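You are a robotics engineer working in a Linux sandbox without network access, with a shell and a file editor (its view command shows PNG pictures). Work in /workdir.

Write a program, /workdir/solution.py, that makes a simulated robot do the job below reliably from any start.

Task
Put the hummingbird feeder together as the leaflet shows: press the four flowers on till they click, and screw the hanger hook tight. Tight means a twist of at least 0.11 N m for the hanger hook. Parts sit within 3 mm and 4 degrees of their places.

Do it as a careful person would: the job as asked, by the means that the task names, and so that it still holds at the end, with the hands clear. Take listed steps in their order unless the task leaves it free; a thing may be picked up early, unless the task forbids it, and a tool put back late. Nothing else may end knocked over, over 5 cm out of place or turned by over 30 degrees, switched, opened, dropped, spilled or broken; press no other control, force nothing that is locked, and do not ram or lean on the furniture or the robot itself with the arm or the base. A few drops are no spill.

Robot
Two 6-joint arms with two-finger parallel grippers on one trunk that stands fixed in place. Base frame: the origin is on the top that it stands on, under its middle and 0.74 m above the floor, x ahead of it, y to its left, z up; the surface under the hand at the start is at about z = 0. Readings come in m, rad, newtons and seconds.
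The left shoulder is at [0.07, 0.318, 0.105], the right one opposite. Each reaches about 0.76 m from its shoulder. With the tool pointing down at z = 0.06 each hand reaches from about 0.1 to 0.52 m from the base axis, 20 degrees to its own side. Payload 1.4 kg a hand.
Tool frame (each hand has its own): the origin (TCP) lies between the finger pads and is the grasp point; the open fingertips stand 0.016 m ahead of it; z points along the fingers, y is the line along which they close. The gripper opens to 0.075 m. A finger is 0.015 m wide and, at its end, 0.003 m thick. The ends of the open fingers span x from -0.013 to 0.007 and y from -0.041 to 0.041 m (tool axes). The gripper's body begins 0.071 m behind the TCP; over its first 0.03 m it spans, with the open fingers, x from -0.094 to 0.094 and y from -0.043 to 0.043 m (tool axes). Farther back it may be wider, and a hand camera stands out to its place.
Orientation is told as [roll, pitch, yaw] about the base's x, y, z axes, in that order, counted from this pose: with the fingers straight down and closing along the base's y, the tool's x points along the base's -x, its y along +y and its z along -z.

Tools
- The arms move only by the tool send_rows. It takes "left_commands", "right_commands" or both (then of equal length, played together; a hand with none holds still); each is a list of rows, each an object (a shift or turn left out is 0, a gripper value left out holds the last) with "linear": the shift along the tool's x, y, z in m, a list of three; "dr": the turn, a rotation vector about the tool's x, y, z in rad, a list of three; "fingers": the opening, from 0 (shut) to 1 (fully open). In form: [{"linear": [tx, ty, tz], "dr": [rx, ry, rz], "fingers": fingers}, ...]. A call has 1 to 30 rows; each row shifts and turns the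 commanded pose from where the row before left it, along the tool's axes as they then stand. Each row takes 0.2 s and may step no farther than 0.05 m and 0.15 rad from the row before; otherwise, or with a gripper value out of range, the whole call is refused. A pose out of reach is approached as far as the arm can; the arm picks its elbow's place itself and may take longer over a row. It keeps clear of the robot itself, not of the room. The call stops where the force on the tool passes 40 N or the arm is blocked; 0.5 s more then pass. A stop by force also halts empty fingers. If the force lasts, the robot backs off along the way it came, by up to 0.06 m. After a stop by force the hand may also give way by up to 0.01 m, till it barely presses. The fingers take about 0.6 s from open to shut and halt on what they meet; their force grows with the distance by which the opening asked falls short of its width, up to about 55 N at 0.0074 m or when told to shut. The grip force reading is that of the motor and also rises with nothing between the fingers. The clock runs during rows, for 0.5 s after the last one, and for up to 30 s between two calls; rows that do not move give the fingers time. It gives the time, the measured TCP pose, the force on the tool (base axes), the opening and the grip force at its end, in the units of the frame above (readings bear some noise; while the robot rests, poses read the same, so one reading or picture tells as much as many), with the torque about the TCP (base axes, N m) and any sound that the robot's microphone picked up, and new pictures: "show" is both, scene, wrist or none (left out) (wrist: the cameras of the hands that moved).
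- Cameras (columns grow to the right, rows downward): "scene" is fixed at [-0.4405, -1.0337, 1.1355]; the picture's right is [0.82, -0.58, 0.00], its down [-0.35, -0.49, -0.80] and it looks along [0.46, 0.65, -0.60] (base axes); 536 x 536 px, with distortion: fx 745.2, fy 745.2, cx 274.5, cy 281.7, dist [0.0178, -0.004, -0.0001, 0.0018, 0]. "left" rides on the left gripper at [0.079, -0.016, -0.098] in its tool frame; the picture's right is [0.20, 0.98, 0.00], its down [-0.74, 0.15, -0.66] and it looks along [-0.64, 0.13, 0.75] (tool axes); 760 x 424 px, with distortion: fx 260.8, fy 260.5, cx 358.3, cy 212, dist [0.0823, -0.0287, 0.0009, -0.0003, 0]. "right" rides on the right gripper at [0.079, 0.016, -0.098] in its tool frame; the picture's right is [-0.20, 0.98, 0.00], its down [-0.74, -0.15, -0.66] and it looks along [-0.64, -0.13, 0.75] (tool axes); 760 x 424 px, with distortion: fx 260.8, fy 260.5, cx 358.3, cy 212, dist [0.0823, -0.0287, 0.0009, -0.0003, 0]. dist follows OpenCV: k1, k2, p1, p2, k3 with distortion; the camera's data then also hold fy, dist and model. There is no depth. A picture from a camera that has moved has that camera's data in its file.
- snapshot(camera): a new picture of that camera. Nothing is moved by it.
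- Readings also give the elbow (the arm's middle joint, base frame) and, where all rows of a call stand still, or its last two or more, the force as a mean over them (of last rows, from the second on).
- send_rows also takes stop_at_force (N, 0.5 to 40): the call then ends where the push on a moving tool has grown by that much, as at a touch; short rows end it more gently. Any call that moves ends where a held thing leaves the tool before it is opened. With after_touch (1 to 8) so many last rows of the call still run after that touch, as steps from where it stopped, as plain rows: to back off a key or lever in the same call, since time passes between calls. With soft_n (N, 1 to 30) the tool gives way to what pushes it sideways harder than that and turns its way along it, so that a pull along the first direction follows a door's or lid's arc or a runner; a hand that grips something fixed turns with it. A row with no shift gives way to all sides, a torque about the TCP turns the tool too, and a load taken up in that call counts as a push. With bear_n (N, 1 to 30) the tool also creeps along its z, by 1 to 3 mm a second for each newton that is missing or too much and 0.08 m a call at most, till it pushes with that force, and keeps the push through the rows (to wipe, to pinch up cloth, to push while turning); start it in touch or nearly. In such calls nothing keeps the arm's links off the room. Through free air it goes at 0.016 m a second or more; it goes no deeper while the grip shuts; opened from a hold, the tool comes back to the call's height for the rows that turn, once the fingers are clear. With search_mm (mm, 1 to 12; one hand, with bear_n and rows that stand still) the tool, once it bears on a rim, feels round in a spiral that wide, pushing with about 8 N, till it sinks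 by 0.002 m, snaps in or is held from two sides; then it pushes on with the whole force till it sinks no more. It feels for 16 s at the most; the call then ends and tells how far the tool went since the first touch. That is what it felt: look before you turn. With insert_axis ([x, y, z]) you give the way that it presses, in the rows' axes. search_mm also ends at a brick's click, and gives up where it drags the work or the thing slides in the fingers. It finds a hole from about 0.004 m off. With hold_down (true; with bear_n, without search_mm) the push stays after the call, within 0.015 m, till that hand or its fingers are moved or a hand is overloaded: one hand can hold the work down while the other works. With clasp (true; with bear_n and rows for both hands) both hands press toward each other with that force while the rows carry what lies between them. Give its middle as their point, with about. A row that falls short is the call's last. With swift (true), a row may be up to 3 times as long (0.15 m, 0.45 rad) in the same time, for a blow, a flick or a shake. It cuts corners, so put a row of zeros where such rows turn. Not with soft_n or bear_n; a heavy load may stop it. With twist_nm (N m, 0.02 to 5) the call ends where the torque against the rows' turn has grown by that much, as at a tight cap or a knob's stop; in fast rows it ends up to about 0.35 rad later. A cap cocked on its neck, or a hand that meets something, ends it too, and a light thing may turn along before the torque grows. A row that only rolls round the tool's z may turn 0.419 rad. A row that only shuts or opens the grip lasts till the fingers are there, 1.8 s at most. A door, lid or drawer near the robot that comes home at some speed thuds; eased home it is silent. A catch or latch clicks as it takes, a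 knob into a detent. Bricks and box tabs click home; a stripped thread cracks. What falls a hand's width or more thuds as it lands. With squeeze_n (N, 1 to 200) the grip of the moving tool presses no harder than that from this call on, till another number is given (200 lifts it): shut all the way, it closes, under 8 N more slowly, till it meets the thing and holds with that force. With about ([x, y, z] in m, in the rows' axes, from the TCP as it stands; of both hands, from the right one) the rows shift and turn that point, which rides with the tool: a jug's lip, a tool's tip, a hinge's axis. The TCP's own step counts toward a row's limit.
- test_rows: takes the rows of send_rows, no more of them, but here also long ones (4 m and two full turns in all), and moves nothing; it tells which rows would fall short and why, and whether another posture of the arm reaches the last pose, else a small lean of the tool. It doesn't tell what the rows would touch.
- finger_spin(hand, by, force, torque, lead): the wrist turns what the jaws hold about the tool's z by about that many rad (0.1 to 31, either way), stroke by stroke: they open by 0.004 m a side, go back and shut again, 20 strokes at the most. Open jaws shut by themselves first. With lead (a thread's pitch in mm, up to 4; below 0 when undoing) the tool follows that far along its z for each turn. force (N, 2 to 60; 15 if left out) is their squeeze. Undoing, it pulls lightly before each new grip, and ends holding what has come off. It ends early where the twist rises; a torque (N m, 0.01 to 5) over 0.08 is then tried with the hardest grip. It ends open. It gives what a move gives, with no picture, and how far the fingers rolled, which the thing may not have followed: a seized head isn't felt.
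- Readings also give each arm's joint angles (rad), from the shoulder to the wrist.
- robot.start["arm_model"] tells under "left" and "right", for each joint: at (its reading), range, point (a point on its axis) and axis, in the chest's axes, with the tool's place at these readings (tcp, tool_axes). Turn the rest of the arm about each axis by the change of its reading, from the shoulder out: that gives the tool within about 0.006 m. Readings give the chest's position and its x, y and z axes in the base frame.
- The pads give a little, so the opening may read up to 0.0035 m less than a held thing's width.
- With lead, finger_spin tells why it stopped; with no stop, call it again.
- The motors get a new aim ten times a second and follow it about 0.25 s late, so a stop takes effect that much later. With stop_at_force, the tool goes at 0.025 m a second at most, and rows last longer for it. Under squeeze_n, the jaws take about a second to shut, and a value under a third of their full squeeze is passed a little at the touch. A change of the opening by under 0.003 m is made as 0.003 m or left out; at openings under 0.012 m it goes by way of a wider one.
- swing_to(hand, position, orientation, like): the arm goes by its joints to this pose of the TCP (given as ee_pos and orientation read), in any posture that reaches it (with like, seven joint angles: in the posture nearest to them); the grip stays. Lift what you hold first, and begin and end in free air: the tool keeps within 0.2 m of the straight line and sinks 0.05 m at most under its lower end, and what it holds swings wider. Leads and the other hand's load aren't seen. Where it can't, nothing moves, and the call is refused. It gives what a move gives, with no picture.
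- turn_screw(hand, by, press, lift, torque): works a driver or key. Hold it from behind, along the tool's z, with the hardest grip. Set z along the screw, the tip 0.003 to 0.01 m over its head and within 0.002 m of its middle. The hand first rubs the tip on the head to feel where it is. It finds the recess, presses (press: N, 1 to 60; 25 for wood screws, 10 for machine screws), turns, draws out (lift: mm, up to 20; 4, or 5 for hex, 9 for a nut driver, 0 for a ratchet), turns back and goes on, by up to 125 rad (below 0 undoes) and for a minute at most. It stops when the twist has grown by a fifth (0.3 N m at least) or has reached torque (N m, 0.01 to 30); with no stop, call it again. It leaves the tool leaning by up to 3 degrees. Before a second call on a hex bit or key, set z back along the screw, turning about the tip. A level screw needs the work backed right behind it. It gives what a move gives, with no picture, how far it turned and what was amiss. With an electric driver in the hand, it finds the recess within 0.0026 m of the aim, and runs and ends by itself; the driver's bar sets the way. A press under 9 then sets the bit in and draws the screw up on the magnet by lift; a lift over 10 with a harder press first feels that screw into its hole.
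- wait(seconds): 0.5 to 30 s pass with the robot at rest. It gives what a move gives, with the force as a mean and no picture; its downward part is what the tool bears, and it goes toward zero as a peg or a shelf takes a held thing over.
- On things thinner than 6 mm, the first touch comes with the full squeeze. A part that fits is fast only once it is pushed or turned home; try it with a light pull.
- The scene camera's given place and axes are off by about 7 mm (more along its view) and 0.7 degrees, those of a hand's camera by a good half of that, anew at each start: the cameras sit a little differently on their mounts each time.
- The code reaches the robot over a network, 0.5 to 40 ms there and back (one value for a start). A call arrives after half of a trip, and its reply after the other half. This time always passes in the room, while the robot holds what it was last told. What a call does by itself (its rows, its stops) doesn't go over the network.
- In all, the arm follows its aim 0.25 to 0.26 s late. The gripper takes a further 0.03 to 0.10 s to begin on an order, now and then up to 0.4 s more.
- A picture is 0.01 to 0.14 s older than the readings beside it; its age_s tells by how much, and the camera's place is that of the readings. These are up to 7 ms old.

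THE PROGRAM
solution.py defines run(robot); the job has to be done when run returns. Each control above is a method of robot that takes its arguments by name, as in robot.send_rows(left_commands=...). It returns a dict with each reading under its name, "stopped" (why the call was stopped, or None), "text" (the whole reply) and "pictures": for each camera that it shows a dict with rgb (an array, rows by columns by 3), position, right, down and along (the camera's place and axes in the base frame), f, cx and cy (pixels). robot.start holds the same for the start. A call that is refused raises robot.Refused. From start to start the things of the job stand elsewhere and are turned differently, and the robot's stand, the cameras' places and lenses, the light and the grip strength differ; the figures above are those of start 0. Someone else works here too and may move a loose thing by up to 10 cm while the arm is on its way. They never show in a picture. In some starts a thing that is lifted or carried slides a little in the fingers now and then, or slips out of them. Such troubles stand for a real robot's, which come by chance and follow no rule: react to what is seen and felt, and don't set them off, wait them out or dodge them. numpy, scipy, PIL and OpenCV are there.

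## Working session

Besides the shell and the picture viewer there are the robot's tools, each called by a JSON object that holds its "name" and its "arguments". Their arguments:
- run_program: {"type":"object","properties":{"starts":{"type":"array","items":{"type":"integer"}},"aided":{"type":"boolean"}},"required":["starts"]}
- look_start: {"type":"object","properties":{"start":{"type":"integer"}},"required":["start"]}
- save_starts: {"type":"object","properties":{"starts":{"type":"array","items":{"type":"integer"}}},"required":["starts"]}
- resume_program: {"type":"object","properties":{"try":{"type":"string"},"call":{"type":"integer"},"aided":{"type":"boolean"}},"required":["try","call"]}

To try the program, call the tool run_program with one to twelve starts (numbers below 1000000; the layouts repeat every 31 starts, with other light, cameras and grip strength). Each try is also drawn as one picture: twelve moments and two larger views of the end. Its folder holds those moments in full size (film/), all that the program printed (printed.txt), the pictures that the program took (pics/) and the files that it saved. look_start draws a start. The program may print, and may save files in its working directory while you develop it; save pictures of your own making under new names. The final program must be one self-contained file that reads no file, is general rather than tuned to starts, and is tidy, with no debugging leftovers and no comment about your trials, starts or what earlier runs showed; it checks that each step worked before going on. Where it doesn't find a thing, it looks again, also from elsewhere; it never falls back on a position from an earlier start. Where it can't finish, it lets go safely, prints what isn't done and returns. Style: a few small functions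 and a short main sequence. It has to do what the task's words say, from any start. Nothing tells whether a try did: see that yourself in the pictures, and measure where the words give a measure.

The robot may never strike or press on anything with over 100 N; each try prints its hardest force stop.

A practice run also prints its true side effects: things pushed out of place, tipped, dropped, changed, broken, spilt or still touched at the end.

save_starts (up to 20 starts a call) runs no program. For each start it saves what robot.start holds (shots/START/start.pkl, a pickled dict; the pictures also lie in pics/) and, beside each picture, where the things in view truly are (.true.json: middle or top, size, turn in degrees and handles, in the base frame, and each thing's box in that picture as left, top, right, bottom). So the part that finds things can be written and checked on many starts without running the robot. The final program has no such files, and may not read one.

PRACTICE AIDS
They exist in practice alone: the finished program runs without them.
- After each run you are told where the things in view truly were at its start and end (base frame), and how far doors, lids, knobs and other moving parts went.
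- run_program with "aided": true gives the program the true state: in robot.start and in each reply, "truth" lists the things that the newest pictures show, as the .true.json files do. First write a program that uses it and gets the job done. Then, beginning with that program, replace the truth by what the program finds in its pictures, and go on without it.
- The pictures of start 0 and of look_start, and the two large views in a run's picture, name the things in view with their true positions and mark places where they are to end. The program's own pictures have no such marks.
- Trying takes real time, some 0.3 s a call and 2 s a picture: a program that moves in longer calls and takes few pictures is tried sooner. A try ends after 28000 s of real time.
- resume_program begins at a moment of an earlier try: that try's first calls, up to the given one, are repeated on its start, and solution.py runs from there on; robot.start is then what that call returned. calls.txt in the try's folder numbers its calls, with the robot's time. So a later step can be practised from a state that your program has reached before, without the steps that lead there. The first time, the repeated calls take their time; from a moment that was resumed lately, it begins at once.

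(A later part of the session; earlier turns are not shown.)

View /tmp/m.png

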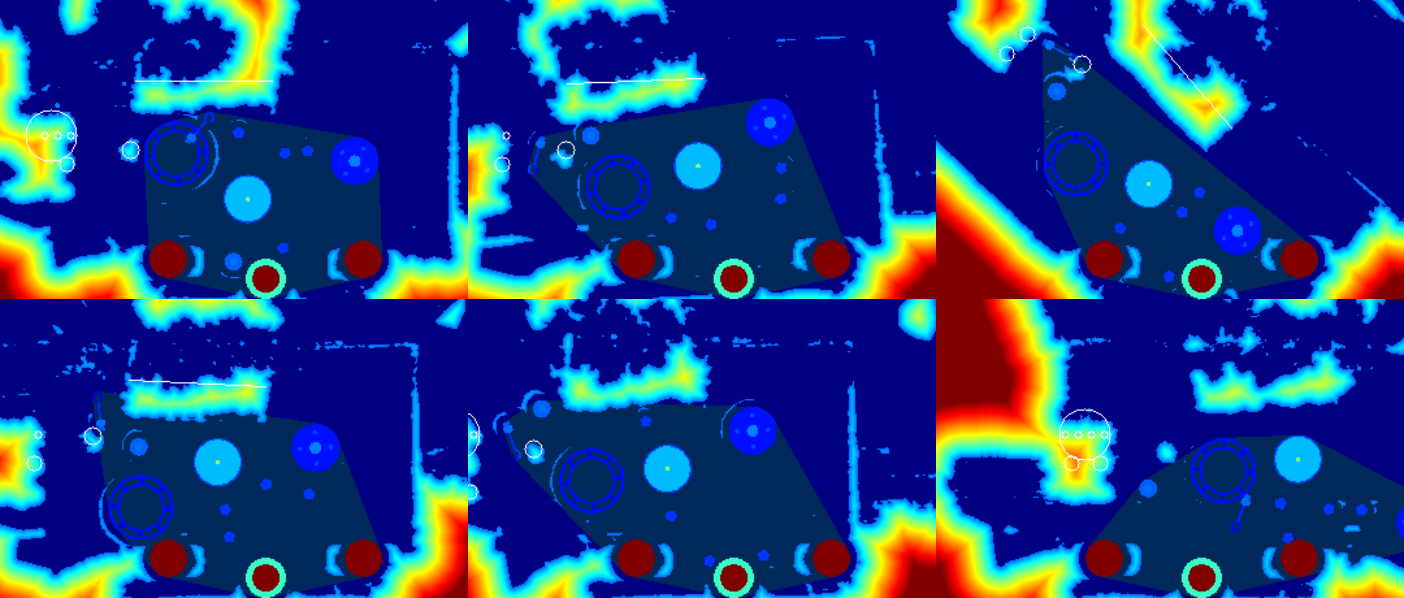

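```bash
cd /workdir; wc -l src/*.py; cat solution.py; cat src/a_geo.py src/b_shape.py
```

```text
   63 src/a_geo.py
  111 src/b_shape.py
  156 src/c_view.py
  243 src/d_arm.py
  199 src/e_scene.py
  269 src/f_bench.py
  257 src/g_task.py
   95 src/h_screw.py
 1393 total
import sys; sys.path.insert(0,'/workdir/dev')
import rec
C=rec.build();from core import *
rec.LIMIT[0]=1000
def job(R):
    B=Bench(R);B.survey();rec.report(B);rec.save(R,'p0',B)
    try: assemble(B)
    except Trouble as e:
        print('TROUBLE',e);rec.save(R,'trouble',B);raise
    withdraw(B);print('ALL DONE')
def run(robot):
    rec.main(robot,job)
from dataclasses import dataclass, replace
from functools import cached_property, lru_cache

import cv2
import numpy as np
from scipy.linalg import block_diag
from scipy.spatial.transform import Rotation

norm, inv, rad = np.linalg.norm, np.linalg.inv, np.radians
UP = np.array([0., 0., 1.])
DOWN = np.diag([-1., 1., -1.])


# ---------------------------------------------------------------- poses (4 x 4 matrices)

def rot(vector):
    return cv2.Rodrigues(np.array(vector, float))[0]


def rotvec(matrix):
    return Rotation.from_matrix(matrix).as_rotvec()


def pose(place=(0, 0, 0), axes=np.eye(3)):
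    result = np.eye(4)
    result[:3, :3], result[:3, 3] = axes, place
    return result


def moved(start, step):
    """The pose shifted by step[:3] and turned about its own origin by step[3:]."""
    return pose(start[:3, 3] + step[:3], rot(step[3:]) @ start[:3, :3])


def gap(start, end):
    """The step that takes one pose to the other."""
    return np.r_[end[:3, 3] - start[:3, 3], rotvec(end[:3, :3] @ start[:3, :3].T)]


def raised(start, height):
    return pose(height * UP) @ start


def spun(angle):
    return pose(axes=rot(angle * UP))


def apply(frame, points):
    return points @ frame[:3, :3].T + frame[:3, 3]


def heading(angle):
    return np.array([np.cos(angle), np.sin(angle), 0])


def bearing(vector):
    return np.arctan2(vector[1], vector[0])


def wrap(angle, period=2 * np.pi):
    return (angle + period / 2) % period - period / 2


# ---------------------------------------------------------------- shapes (given in mm, as convex pieces)

def lathe(*profile, at=(0, 0), corners=32):
    turns = np.arange(corners) * 2 * np.pi / corners
    return np.concatenate([np.c_[at[0] + r * np.cos(turns), at[1] + r * np.sin(turns), np.full(corners, z)]
                           for r, z in profile]) / 1000


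def band(inner, outer, low, high):
    cuts = lathe((inner, low), (outer, low), (inner, high), (outer, high), corners=64).reshape(4, -1, 3)
    return [np.r_[cuts[:, k - 1], cuts[:, k]] for k in range(64)]


def box(xs, ys, zs):
    return np.array([[x, y, z] for x in xs for y in ys for z in zs]) / 1000


def around(piece, count):
    return [piece @ rot(2 * np.pi * k / count * UP).T for k in range(count)]


def wire(radius, path):
    ball = lathe((.7 * radius, -.7 * radius), (radius, 0), (.7 * radius, .7 * radius), corners=8)
    return [np.r_[ball + a, ball + b] for a, b in zip(path, path[1:])]


def lifted(pieces, height):
    return [piece + height * UP for piece in pieces]


def jaws(opening):
    """Both fingers, from cuts along the tool's z: front edge, outer face, back edge, inner face."""
    cuts = [np.array([[front, 0, z], [front, outer, z], [back, inner, z]]) / 1000 + [0, opening / 2, 0]
            for z, front, outer, back, inner in FINGER]
    return [np.r_[a, b] * [1, side, 1] for a, b in zip(cuts, cuts[1:]) for side in (1, -1)]


def hand(opening):
    """Points all over the hand: fingers, palm, camera and wrist."""
    blocks = [box(np.linspace(-94, 7, 6), np.linspace(-75, 75, 7), (-71, -95)),
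              box((50, 80, 105), (-38, 0, 38), (-85, -115)), box((-85, -44, 0), (-40, 0, 40), (-130, -180))]
    return np.concatenate(jaws(opening) + blocks)


@dataclass(eq=False)
class Shape:
    name: str
    layers: list            # (colour or None, pieces); each layer hides those after it
    holes: list = ()        # rims of dark holes
    turns: tuple = (0,)     # turns about its axis, in degrees, from which a fit is started
    radius: float = 0
    vague: float = .003     # the share by which its size may seem to differ
    sign: tuple = ()        # to search by: colour, its contrast, inner and outer radius, heights
    grip: tuple = ()        # height of the fingertips, width, and gap of the open fingers
    seat: tuple = ()        # its height on the feeder, and the height at which it may first touch

    @property
    def pieces(self):
        return [piece for _, pieces in self.layers for piece in pieces]


FINGER = [(16, 6.4, 2.5, -5.4, .1), (12, 6.3, 3.5, -9, 0), (2, 6.3, 5.2, -18.1, .15), (-11, 6.5, 7.4, -29.8, .9),
          (-25, 6.6, 13, -42.5, 1.7), (-40, 6.6, 19.3, -56.1, 2.7), (-71, 6.6, 32, -84, 4.6)]
PALM = box((7, -90), (-80, 80), (-45, -90))
LEDGE, RIM, BRIM, FLAT, HUB, PEG, TIP, CROWN = .018, .04, .0353, .0109, .0285, .0182, .096, .117
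BANDS = band(93, 98, 0, 10.5) + band(68.2, 72, 0, 10.3)
LID = [lathe((72, 0), (72, 8.7), (69.5, 10.9), corners=64), lathe((16, 10), (16, 27.5), (15, 28.5))]
LID += around(lathe((5, 10), (5, 18.2), at=(47.6, 0), corners=12), 4)
PORTS = around(lathe((1.75, 18.2), at=(47.6, 0), corners=12), 4)
ROD = [lathe((4.7, 2.3), (4.7, 88.7)), lathe((2.8, 85), (2.8, 95), (2, 96))]
LOOP = [(.0133 * np.cos(a), 0, .1018 + .0133 * np.sin(a)) for a in np.linspace(-.8, 3.73, 10)]

DISH = Shape('nectar dish', [('yellow', ROD),
                             ('pale', [lathe((62, 0), (67, 15), corners=64),
                                       lathe((72.5, 14.4), (72.5, 18), corners=64),
                                       lathe((67.3, 18), (67.3, 40), corners=64)])],
             radius=.0725, sign=('yellow', .2, 0, .005, (.02, .045, .07)), grip=(.065, .0095, .04))
RING = Shape('perch ring', [('red', BANDS + around(box((70, 94), (-3, 3), (2.4, 8.3)), 8))], turns=range(0, 45, 9),
             radius=.098, sign=('red', .33, .068, .098, (.006,)), grip=(.002, .0045, .021), seat=(LEDGE, RIM))
COVER = Shape('feeder cover', [('red', LID)], [lathe((5.7, 28.5), corners=12)] + PORTS, turns=range(0, 90, 10),
              radius=.072, sign=('red', .33, 0, .072, (.008,)), grip=(.0135, .0325, .052), seat=(BRIM, TIP))
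FLOWER = Shape('feeder flower', [('yellow', [lathe((8.85, 0), (8.85, 12))]
                                  + around(lathe((6.55, 14.8), (6.55, 15.8), at=(9.4, 0)), 5))],
               [lathe((1.7, 11.5), corners=12)], turns=range(0, 72, 18),
               radius=.015, vague=.008, sign=('yellow', .33, 0, .015, (.012,)), grip=(.004, .028, .05),
               seat=(BRIM + FLAT, BRIM + PEG))
MOAT = Shape('ant moat', [('green', [lathe((24.6, 0), (25.5, 23), corners=48), lathe((9.5, 20), (9.5, 25.5))])],
             [lathe((5.7, 25.5), corners=12)],
             radius=.0255, vague=.015, sign=('green', .33, 0, .026, (.013,)), grip=(.007, .05, .075), seat=(BRIM + HUB, TIP))
HOOK = Shape('hanger hook', [('yellow', [lathe((7.8, 0), (7.8, 15)), lathe((8, 11.5), (12.4, 13), (12.4, 26), (2, 30.5))]
                              + wire(1.75, [(0, 0, .025), (0, 0, .0845)] + LOOP))], turns=range(0, 360, 30),
             radius=.07, sign=('yellow', .2, 0, .013, (.014,)), grip=(.003, .003, .024), seat=(TIP - .002, TIP))
STANDING = replace(HOOK, radius=.016, sign=('yellow', .2, 0, .012, (.012, .024)), grip=(.079, .003, .045))


def assembly(fitted):
    """The feeder's shape with these parts on the dish; fitted holds each one's shape and pose on it."""
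    def placed(kind):
        return [apply(seat, piece) for shape, seat in fitted if shape is kind for piece in shape.pieces]

    covered = bool(placed(COVER))
    floor = max([0] + [piece[:, 2].max() for piece in placed(COVER) + placed(MOAT)])
    flowers = [seat[:2, 3] for shape, seat in fitted if shape is FLOWER]
    ports = [port for port in PORTS if covered and all(norm(port[0, :2] - at) > .02 for at in flowers)]
    rod = [np.maximum(piece, (-1, -1, floor)) for piece in ROD if piece[:, 2].max() > floor]
    layers = [(None, placed(STANDING)[2:]), ('yellow', placed(STANDING)[:2] or rod), ('green', placed(MOAT)),
              ('yellow', placed(FLOWER)), ('red', placed(COVER) + placed(RING))]
    return Shape('feeder', [layer for layer in layers if layer[1]], lifted(ports, BRIM), radius=RING.radius,
                 turns=range(0, 360, 10), sign=('red', .3, 0 if covered else .068, .098, (.028,)), grip=DISH.grip)
```

```bash
cd /workdir; cat src/c_view.py src/d_arm.py
```

```text
# ---------------------------------------------------------------- pictures

SWELL = .5      # pixels by which blur may move an outline


@dataclass
class Fit:
    frame: np.ndarray           # the pose in the camera's frame
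    share: float                # how much of the outline lies on edges
    information: np.ndarray     # what the picture alone tells of the pose
    pull: np.ndarray            # how hard it pulls the pose away from the guess


def sample(image, pixels):
    """Values at pixel places given as rows x columns x 2; NaN outside the picture."""
    return cv2.remap(image, pixels.astype(np.float32), None, cv2.INTER_LINEAR,
                     borderMode=cv2.BORDER_CONSTANT, borderValue=(np.nan,) * 4)


def grown(mask, pixels):
    return cv2.dilate(mask, np.ones((2 * pixels + 1,) * 2, np.uint8))


class Picture:
    """A hand camera's picture, to which shapes can be fitted."""

    def __init__(self, data):
        self.data, self.lens = data, data['dist']
        self.focus, self.centre = np.array([data['f'], data['fy']]), np.array([data['cx'], data['cy']])

    @property
    @lru_cache(2)
    def maps(self):
        """The smoothed picture, and how much each pixel has of each part's colour."""
        rgb = cv2.GaussianBlur(self.data['rgb'].astype(np.float32), (0, 0), .7)
        log = np.log(cv2.GaussianBlur(rgb, (0, 0), .7) + 12)
        red, blue = log[..., 0] - log[..., 1], log[..., 2] - log[..., 1]
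        return dict(rgb=rgb, red=np.minimum(red + .8 * blue, .45), green=np.minimum(-2 * red, .2),
                    yellow=np.minimum(-blue, .8), pale=np.minimum(2 * (blue - red), 0), dark=-log[..., 0])

    def project(self, points):
        """Pixels of points given in the camera's frame."""
        flat = points[..., :2] / np.maximum(points[..., 2:], 1e-3)
        x, y = flat[..., 0], flat[..., 1]
        r2 = np.minimum(x * x + y * y, 3)
        k1, k2, p1, p2 = self.lens[:4]
        skew = np.stack([2 * p1 * x * y + p2 * (r2 + 2 * x * x), p1 * (r2 + 2 * y * y) + 2 * p2 * x * y], -1)
        return (flat * (1 + k1 * r2 + k2 * r2 * r2)[..., None] + skew) * self.focus + self.centre

    def paint(self, pieces, frame):
        """The mask of convex pieces that stand at a pose in the camera's frame, and their edges."""
        mask, edges, first = np.zeros(self.data['rgb'].shape[:2], np.uint8), [np.zeros((0, 2), int)], 0
        points = apply(frame, np.concatenate(pieces))
        pixels = self.project(points).astype(np.float32)
        for piece in pieces:
            ahead = first + np.flatnonzero(points[first:first + len(piece), 2] > .01)
            first += len(piece)
            if len(ahead) > 2:
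                hull = ahead[cv2.convexHull(pixels[ahead], returnPoints=False)[:, 0]]
                cv2.fillConvexPoly(mask, np.round(pixels[hull] * 16).astype(np.int32), 1, 8, 4)
                edges.append(np.array([hull, hull[np.arange(1 - len(hull), 1)]]).T)
        return mask.astype(np.float32), np.concatenate(edges), pixels

    def outline(self, pieces, frame, hidden):
        """Points along the visible outline of the pieces, their pixels and outward normals, and the mask."""
        mask, edges, pixels = self.paint(pieces, frame)
        along = pixels[edges[:, 1]] - pixels[edges[:, 0]]
        length = np.clip(norm(along, axis=1), 1e-6, 500)
        ends = np.r_[0, np.cumsum(length)]
        at = np.arange(1, ends[-1], 2 + ends[-1] / 5000)
        k = np.searchsorted(ends, at) - 1
        share = ((at - ends[k]) / length[k])[:, None]
        corners = np.concatenate(pieces)
        points = corners[edges[k, 0]] * (1 - share) + corners[edges[k, 1]] * share
        pixels, normals = self.project(apply(frame, points)), along[k, ::-1] * [1, -1] / length[k, None]
        if not len(k):
            return points, pixels, normals, mask
        outside = sample(mask + hidden, pixels[:, None] + np.array([[1.7], [3]]) * normals[:, None])
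        seen = (outside < .5).all(1) & (sample(hidden, pixels[:, None])[:, 0] < .5)
        self.dev = edges[k][seen], share[seen]  # DEV
        return points[seen], pixels[seen], normals[seen], mask

    def edges(self, colour, pixels, normals, reach):
        """How far along each normal the colour ends; NaN where it does not end within reach."""
        steps = np.arange(-reach - 1.5, reach + 1.6, .5)
        lines = pixels[:, None] + steps[:, None] * normals[:, None]
        beside = normals[:, None, ::-1] * [1, -1]
        level = sum(sample(self.maps[colour], lines + side * beside) for side in (-1, 0, 1)) / 3
        fall = np.maximum(np.nan_to_num(level[:, :-4] - level[:, 4:]), 0)
        found = fall.max(1) > .06
        fall = np.sqrt(fall) * np.exp(-(steps[2:-2] / max(reach, 4)) ** 2 / 3)
        if reach <= 2:
            rgb = np.nan_to_num(sum(sample(self.maps['rgb'], lines + side * beside) for side in (-1, 0, 1)))
            level = (rgb * (rgb[:, :1] - rgb[:, -1:])).sum(2)
            fall = fall * (level[:, :-4] - level[:, 4:])
        k = fall[:, 1:-1].argmax(1) + 1
        before, peak, after = (fall[np.arange(len(k)), k + i] for i in (-1, 0, 1))
        fine = np.clip((before - after) / np.minimum(before - 2 * peak + after, -1e-9), -2, 2) / 4
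        return np.where(found, steps[2:-2][k] + fine, np.nan)

    def spot(self, rim, reach):
        """The shift in pixels that brings a hole's rim onto a dark spot; NaN if there is none."""
        steps = np.linspace(-reach, reach, 21)
        shifts = np.stack(np.meshgrid(steps, steps), -1).reshape(-1, 1, 2)
        spokes = rim - rim.mean(0)
        margin = spokes * (.2 + 1 / norm(spokes, axis=1, keepdims=True))
        inner, outer = (sample(self.maps['dark'], rim + shifts + side * margin) for side in (-1, 1))
        score = np.nan_to_num((inner - outer).mean(1) + (inner.min(1) - outer.max(1)))
        return shifts[score.argmax(), 0] if score.max() > .15 else np.full(2, np.nan)

    def match(self, shape, frame, hidden, reach):
        """How far the picture's features lie from a shape's, and how a step of its pose moves them.

        The slope's last two columns are for blur, which swells the outline, and for an error in size.
        """
        rows = [np.zeros((0, 9))]
        for hole in shape.holes:
            rim = self.project(apply(frame, hole))
            if (sample(hidden, rim[None]) < .5).all() and np.ptp(rim, axis=0).max() > 3:
                middle = [hole.mean(0)] * 2
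                found = np.c_[middle, np.eye(2), self.spot(rim, reach), self.project(apply(frame, middle)), [0, 0]]
                rows.append(np.tile(found, (8, 1)))
        for colour, pieces in shape.layers:
            points, pixels, normals, mask = self.outline(pieces, frame, hidden)
            hidden = hidden + grown(mask, 2)
            if colour and len(points):
                off = self.edges(colour, pixels, normals, reach)
                rows.append(np.c_[points, normals, off, pixels, np.ones(len(off))])
        rows = np.concatenate(rows)
        self.dev_rows = rows  # DEV
        arms = rows[:, :3] @ frame[:3, :3].T
        nudged = self.project((arms + frame[:3, 3])[:, None] + 1e-5 * np.eye(3))
        slope = ((nudged - rows[:, None, 6:8]) * rows[:, None, 3:5]).sum(2) / 1e-5
        return rows[:, 5], np.c_[slope, np.cross(arms, slope), rows[:, 8], (arms * slope).sum(1)]

    def fit(self, shape, guess, doubt, hidden, reaches, start=None):
        """Fit a shape's pose in the camera's frame; doubt is the covariance of the guess."""
        frame = guess if start is None else start
        prior = block_diag(inv(doubt), SWELL ** -2, shape.vague ** -2)
        for reach in reaches:
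            off, slope = self.match(shape, frame, hidden, reach)
            total, found = len(off), np.isfinite(off)
            if found.sum() < 12:
                return Fit(guess, 0, np.zeros((6, 6)), np.zeros(6))
            off, slope, step, drift = off[found], slope[found], np.zeros(8), np.r_[gap(guess, frame), 0, 0]
            for scale in reach * np.array([1, .6, .4, .3, .25, .25]):
                weight = 1 / (1 + ((off - slope @ step) / scale) ** 2) / (scale ** 2 * (2 + total / 40))
                told = slope.T @ (weight[:, None] * slope)
                step = np.linalg.solve(told + prior, slope.T @ (weight * off) - prior @ drift)
            frame = moved(frame, step[:6])
        self.dev_swell = step[6]  # DEV
        share = (np.abs(off - slope @ step) < 1).sum() / max(total, 25)
        told = told[:6, :6] - told[:6, 6:] @ inv((told + prior)[6:, 6:]) @ told[6:, :6]
        return Fit(frame, share, told, inv(doubt) @ gap(guess, frame))


# ---------------------------------------------------------------- the arms

JOINTS = [0, 1, 3, 4, 5, 6]                                     # the third listed joint is fixed
PLAY = np.array([[-.006, 0, -.023, -.024, -.019, -.015],        # how far friction holds a joint back, each way
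                 [.006, 0, .016, .021, .019, .015]])
LOADED = np.outer([-.085, .07], [0, 1, 0, 0, 0, 0])             # and how much more for each metre of lever
STIFFNESS = np.array([80, 80, 80, 10, 10, 10])                  # N m for each rad
BACKLASH = np.array([.004, .0013, .001, .0022, .0022, .003])    # between a motor and its link
SAG = np.array([0, .035, .02, .035, .025, 0])                   # rad for each metre of lever
ERRORS = np.repeat([.035, .002, .006, .0015, .004], [6, 3, 3, 3, 3])   # spread: joints, base, flange
MOUNTS = dict(left=pose((.0787, -.0162, -.0974), rot((-.5995, -.488, 1.3035))),
              right=pose((.0787, .0162, -.0974), rot((-.5149, -.6325, 1.6897))))
REST = np.array([-.3, -.6, 1.7, 1.35, 1.57, 0])


class Trouble(Exception):
    """A step did not work out as it should have."""


class Slip(Trouble):
    """What was between the fingers has left them."""


class Arm:
    """One arm, steered by its joint angles, with a model of how its tool differs from the readings."""

    def __init__(self, robot, hand):
        self.robot, self.hand, self.side = robot, hand, 1 if hand == 'left' else -1
        model, chest = robot.start['arm_model'][hand], np.array(robot.start['chest position'])
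        self.zero, self.limits, axes, points = (
            np.array(model[key])[JOINTS] for key in ('at', 'range', 'axis', 'point'))
        self.axes, self.points = axes / norm(axes, axis=1, keepdims=True), points + chest
        self.twists = np.zeros((6, 4, 4))
        self.twists[:, :3, :3] = np.cross(np.eye(3), self.axes[:, None])
        self.twists[:, :3, 3] = np.cross(self.points, self.axes)
        self.end = pose(model['tcp'] + chest, rot(rotvec(np.transpose(model['tool_axes']))))
        self.base = self.points[0] * [1, 1, 0]
        self.errors, self.bias, self.mount, self.aim = np.zeros(len(ERRORS)), 0 * PLAY, MOUNTS[hand], None
        self.load, self.held = None, None       # the part in the fingers, and its pose in the tool's frame
        self.camera, self.barred = Picture(robot.start['pictures'][hand]), np.full((1, 6), 9.)
        self.read(robot.start)

    def chain(self, joints):
        """The tool's pose as the motors tell it, and its Jacobian; for one posture or many."""
        angles = (joints - self.zero)[..., None, None]
        frames = np.eye(4) + np.sin(angles) * self.twists + (1 - np.cos(angles)) * (self.twists @ self.twists)
        for k in range(1, 6):
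            frames[..., k, :, :] = frames[..., k - 1, :, :] @ frames[..., k, :, :]
        tool = frames[..., 5, :, :] @ self.end
        axes, points = ((frames[..., :3, :3] @ x[..., None])[..., 0] for x in (self.axes, self.points))
        shifts = np.cross(axes, tool[..., None, :3, 3] - points - frames[..., :3, 3])
        return tool, np.concatenate([shifts, axes], -1).swapaxes(-1, -2)

    def model(self, joints, lead=0, change=0):
        """The tool's true pose, with the aim ahead of the joints by lead, and its Jacobian."""
        slope, errors = self.chain(joints)[1], self.errors + change
        bent = joints + errors[:6] - SAG * slope[..., 2, :] - BACKLASH * np.clip(lead / .008, -1, 1)
        return moved(np.eye(4), errors[6:12]) @ self.chain(bent)[0] @ moved(np.eye(4), errors[12:]), slope

    @staticmethod
    def invert(forward, goal, joints, count=6):
        """The joint angles for a pose, or for its place alone by the first three; NaN if there are none."""
        for _ in range(20):
            frame, slope = forward(joints)
            turn = np.cross(frame[..., :3, :3], goal[..., :3, :3], axis=-2).sum(-1) / 2
            miss = np.concatenate([goal[..., :3, 3] - frame[..., :3, 3], turn], -1)[..., :count, None]
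            if abs(miss).max() < 2e-5:
                break
            slope = slope[..., :count, :] * (np.arange(6) < count)
            across = slope.swapaxes(-1, -2)
            step = np.linalg.solve(across @ slope + 1e-6 * np.eye(6), across @ miss)[..., 0]
            joints = joints + step / np.maximum(1, 2 * abs(step).max(-1, keepdims=True))
        error = abs(frame - goal)[..., 0 if count == 6 else 3:].max((-1, -2))
        return np.where(error[..., None] < 1e-3, joints, np.nan)

    def reach(self, goals):
        """The joint angles that bring the tool to these poses; NaN where it is out of reach."""
        way = goals[..., :3, 3] - self.base
        guess = np.zeros(way.shape[:-1] + (6,)) + [0, .4, 1.4, 1.2, np.pi / 2, 0]
        guess[..., 0] = -self.side * np.arctan2(way[..., 1], way[..., 0])
        joints = self.invert(self.model, goals, guess)
        free = (self.margin(joints) > .04) & (norm(joints[..., None, :] - self.barred, axis=-1).min(-1) > .3)
        return np.where(free[..., None], joints, np.nan)

    def play(self, joints):
        return PLAY + self.bias + LOADED * max(abs(self.chain(joints)[1][2, 1]), .15)

    def margin(self, joints):
        return (np.ptp(self.limits, axis=1) / 2 - abs(joints - self.limits.mean(1))).min(-1)

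    @property
    def tool(self):
        return self.model(self.joints, self.aim - self.joints)[0]

    def read(self, reply):
        self.reply, self.opening = reply, reply[self.hand + '_grip_width']
        axes = Rotation.from_euler('xyz', reply[self.hand + '_orientation']).as_matrix() @ DOWN
        joints = np.array(reply[self.hand + '_joint angles'])[JOINTS]
        finer = self.invert(self.chain, pose(reply[self.hand + '_ee_pos'], axes), joints)
        self.joints = finer if abs(finer - joints).max() < .02 else joints
        if self.aim is None:
            self.aim = self.joints

    def relax(self):
        """Put the aim where the joints are, so that it is known again."""
        self.aim = self.joints
        self.read(self.robot.swing_to(hand=self.hand, position=self.reply[self.hand + '_ee_pos'],
                                      orientation=self.reply[self.hand + '_orientation']))

    def rows(self, postures):
        frames = self.chain(np.array(postures))[0]
        steps = [gap(np.eye(4), inv(a) @ b) for a, b in zip(frames, frames[1:])]
        return [dict(linear=step[:3].tolist(), dr=step[3:].tolist()) for step in steps]

    def allows(self, joints):
        """Whether the arm can take a posture without meeting the robot."""
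        rows = self.rows(np.linspace(self.aim, joints, 8))
        if '7 (row' in self.robot.test_rows(**{self.hand + '_commands': rows})['text']:
            print('   barred', joints.round(2))  # DEV
            self.barred = np.r_[self.barred, [joints]]
            return False
        return True

    def call(self, rows):
        """Play rows; returns all that the robot told on the way."""
        told = ''
        for first in range(0, len(rows), 30):
            self.read(self.robot.send_rows(**{self.hand + '_commands': rows[first:first + 30]}))
            told += self.reply['text']
            if self.reply['stopped'] or 'out of reach' in self.reply['text']:
                reason = self.reply['stopped'] or 'out of reach'
                print([line for line in self.reply['text'].split('\n') if 'out of' in line])  # DEV
                self.relax()
                raise (Slip if 'left the tool' in reason else Trouble)(f'the {self.hand} arm was stopped: {reason}')
        return told

    def send(self, aims, opening=None, rest=1):
        """Lead the joints through these aims."""
        rows = []
        for aim in np.clip(aims, self.limits[:, 0] + .002, self.limits[:, 1] - .002):
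            for count in range(2, 200):
                steps = self.rows(np.linspace(self.aim, aim, count))
                if all(norm(step['linear']) < .049 and norm(step['dr']) < .149 for step in steps):
                    break
            rows, self.aim = rows + steps, aim
        if opening is not None:
            rows[0]['fingers'] = min(1., opening / .075)
        return self.call(rows + [{}] * rest)

    def follow(self, path, pace=1., **options):
        """Ease the joints along a path, with the aim so far ahead as friction holds them back."""
        path = np.array([self.joints, *path])
        if np.isnan(path).any():
            raise Trouble(f'the {self.hand} arm cannot reach that far')
        steps = np.diff(path, axis=0)
        motion = (self.chain(path[1:])[1] @ steps[..., None])[..., 0]
        effort = np.max([norm(motion[:, :3], axis=1) / .04, norm(motion[:, 3:], axis=1) / .13,
                         abs(steps).max(1) / .13], 0)
        marks = np.r_[0, np.cumsum(effort + 1e-6)]
        shares = (1 - np.cos(np.linspace(0, np.pi, int(1.5 * marks[-1] / pace) + 3))) / 2
        path = np.transpose([np.interp(shares * marks[-1], marks, angles) for angles in path.T])
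        lead, aims = self.aim - self.joints, []
        for last, joints in zip(path, path[1:]):
            lead = np.clip(lead + 12 * (joints - last), *self.play(joints))
            aims.append(joints + lead)
        self.send(aims, **options)
        sliding = (lead == self.play(joints)) & ((self.joints - path[0]) * [[-1], [1]] > .005)
        self.bias = np.clip(self.bias + .4 * sliding * np.clip(joints - self.joints, -.01, .01), -.015, .015)

    def line(self, goal):
        """The joints' path for a straight way of the tool to a pose; it leans where the wrist is at its end."""
        def forward(joints):
            return self.model(joints, lead)

        start, path, lead = self.tool, [self.joints], self.aim - self.joints
        way = gap(start, goal)
        count = int(max(norm(way[:3]) / .02, norm(way[3:]) / .1)) + 1
        for share in np.arange(1, count + 1) / count:
            frame = moved(start, share * way)
            joints = self.invert(forward, frame, path[-1])
            if self.margin(joints) < .02:
                joints = self.invert(forward, frame, np.clip(joints, *(self.limits + [.02, -.02]).T), 3)
            path.append(joints)
            if np.isnan(joints).any():
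                break
            lead = np.clip(lead + 12 * (joints - path[-2]), *self.play(joints))
        return path[1:]

    def move(self, goal, pace=.6, **options):
        self.follow(self.line(goal), pace, **options)

    def travel(self, joints, height, **options):
        """Go to a posture by a way that keeps the tool this high, and near the arm's base if it is long."""
        def climb(posture):
            way = self.model(posture)[0][:3, 3] - self.base
            radius, top = np.hypot(*way[:2]), max(way[2], height)
            return [np.r_[radius, bearing(way), way[2], posture],
                    np.r_[radius - .3 * (top - way[2]) * (radius > .4), bearing(way), top, posture],
                    np.r_[np.clip(radius, .2, .34), bearing(way), top, posture]]

        corners = climb(self.joints) + climb(joints)[::-1]
        if abs(corners[0][1] - corners[-1][1]) < .45:
            del corners[2:4]
        stops = np.concatenate([np.linspace(a, b, 7)[1:] for a, b in zip(corners, corners[1:])])
        goals = np.array([pose(self.base + r * heading(angle) + z * UP) for r, angle, z in stops[:, :3]])
        path = stops[:, 3:]
        for _ in range(4):
            wrist = np.clip(stops[:, 4:7].sum(1) - path[:, 1:3].sum(1), -1.45, 1.45)
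            path = self.invert(self.model, goals, np.c_[path[:, :3], wrist, path[:, 4:]], 3)
        self.follow([*path[self.margin(path) > .02], joints], **options)

    def strain(self, joints, force, point=(0, 0, 0)):
        """The aim with which a point of the tool presses straight down by this force at a posture."""
        tool, slope = self.chain(joints)
        bend = -force * (slope[2] + np.cross(slope[3:].T, tool[:3, :3] @ point)[:, 2]) / STIFFNESS
        return joints + bend + .7 * np.clip(bend, *self.play(joints))

    def grip(self, opening):
        self.call([dict(fingers=min(1., opening / .075))])

    def cargo(self):
        """The pieces of the load, in the tool's frame."""
        return [apply(self.held, piece) for piece in self.load.shape.pieces] if self.load else []

    def screen(self, pieces=()):
        """The mask of what the hand and these pieces in it hide from its camera."""
        return grown(self.camera.paint([*jaws(self.opening), PALM, *pieces], inv(self.mount))[0], 3)

    def twist(self):
        """The torque of the wrist's motor, clockwise as seen from above."""
        wrench = np.r_[self.reply[self.hand + '_contact_force'], self.reply[self.hand + '_moment']]
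        return self.side * wrench @ self.chain(self.joints)[1][:, 5]

    def picture(self):
        """A picture from the hand's camera, taken once the arm stands still."""
        for _ in range(4):
            before = self.joints
            self.read(self.robot.wait(seconds=.5))
            if abs(self.joints - before).max() < .0015:
                break
        return self.robot.snapshot(camera=self.hand)['pictures'][self.hand]
```

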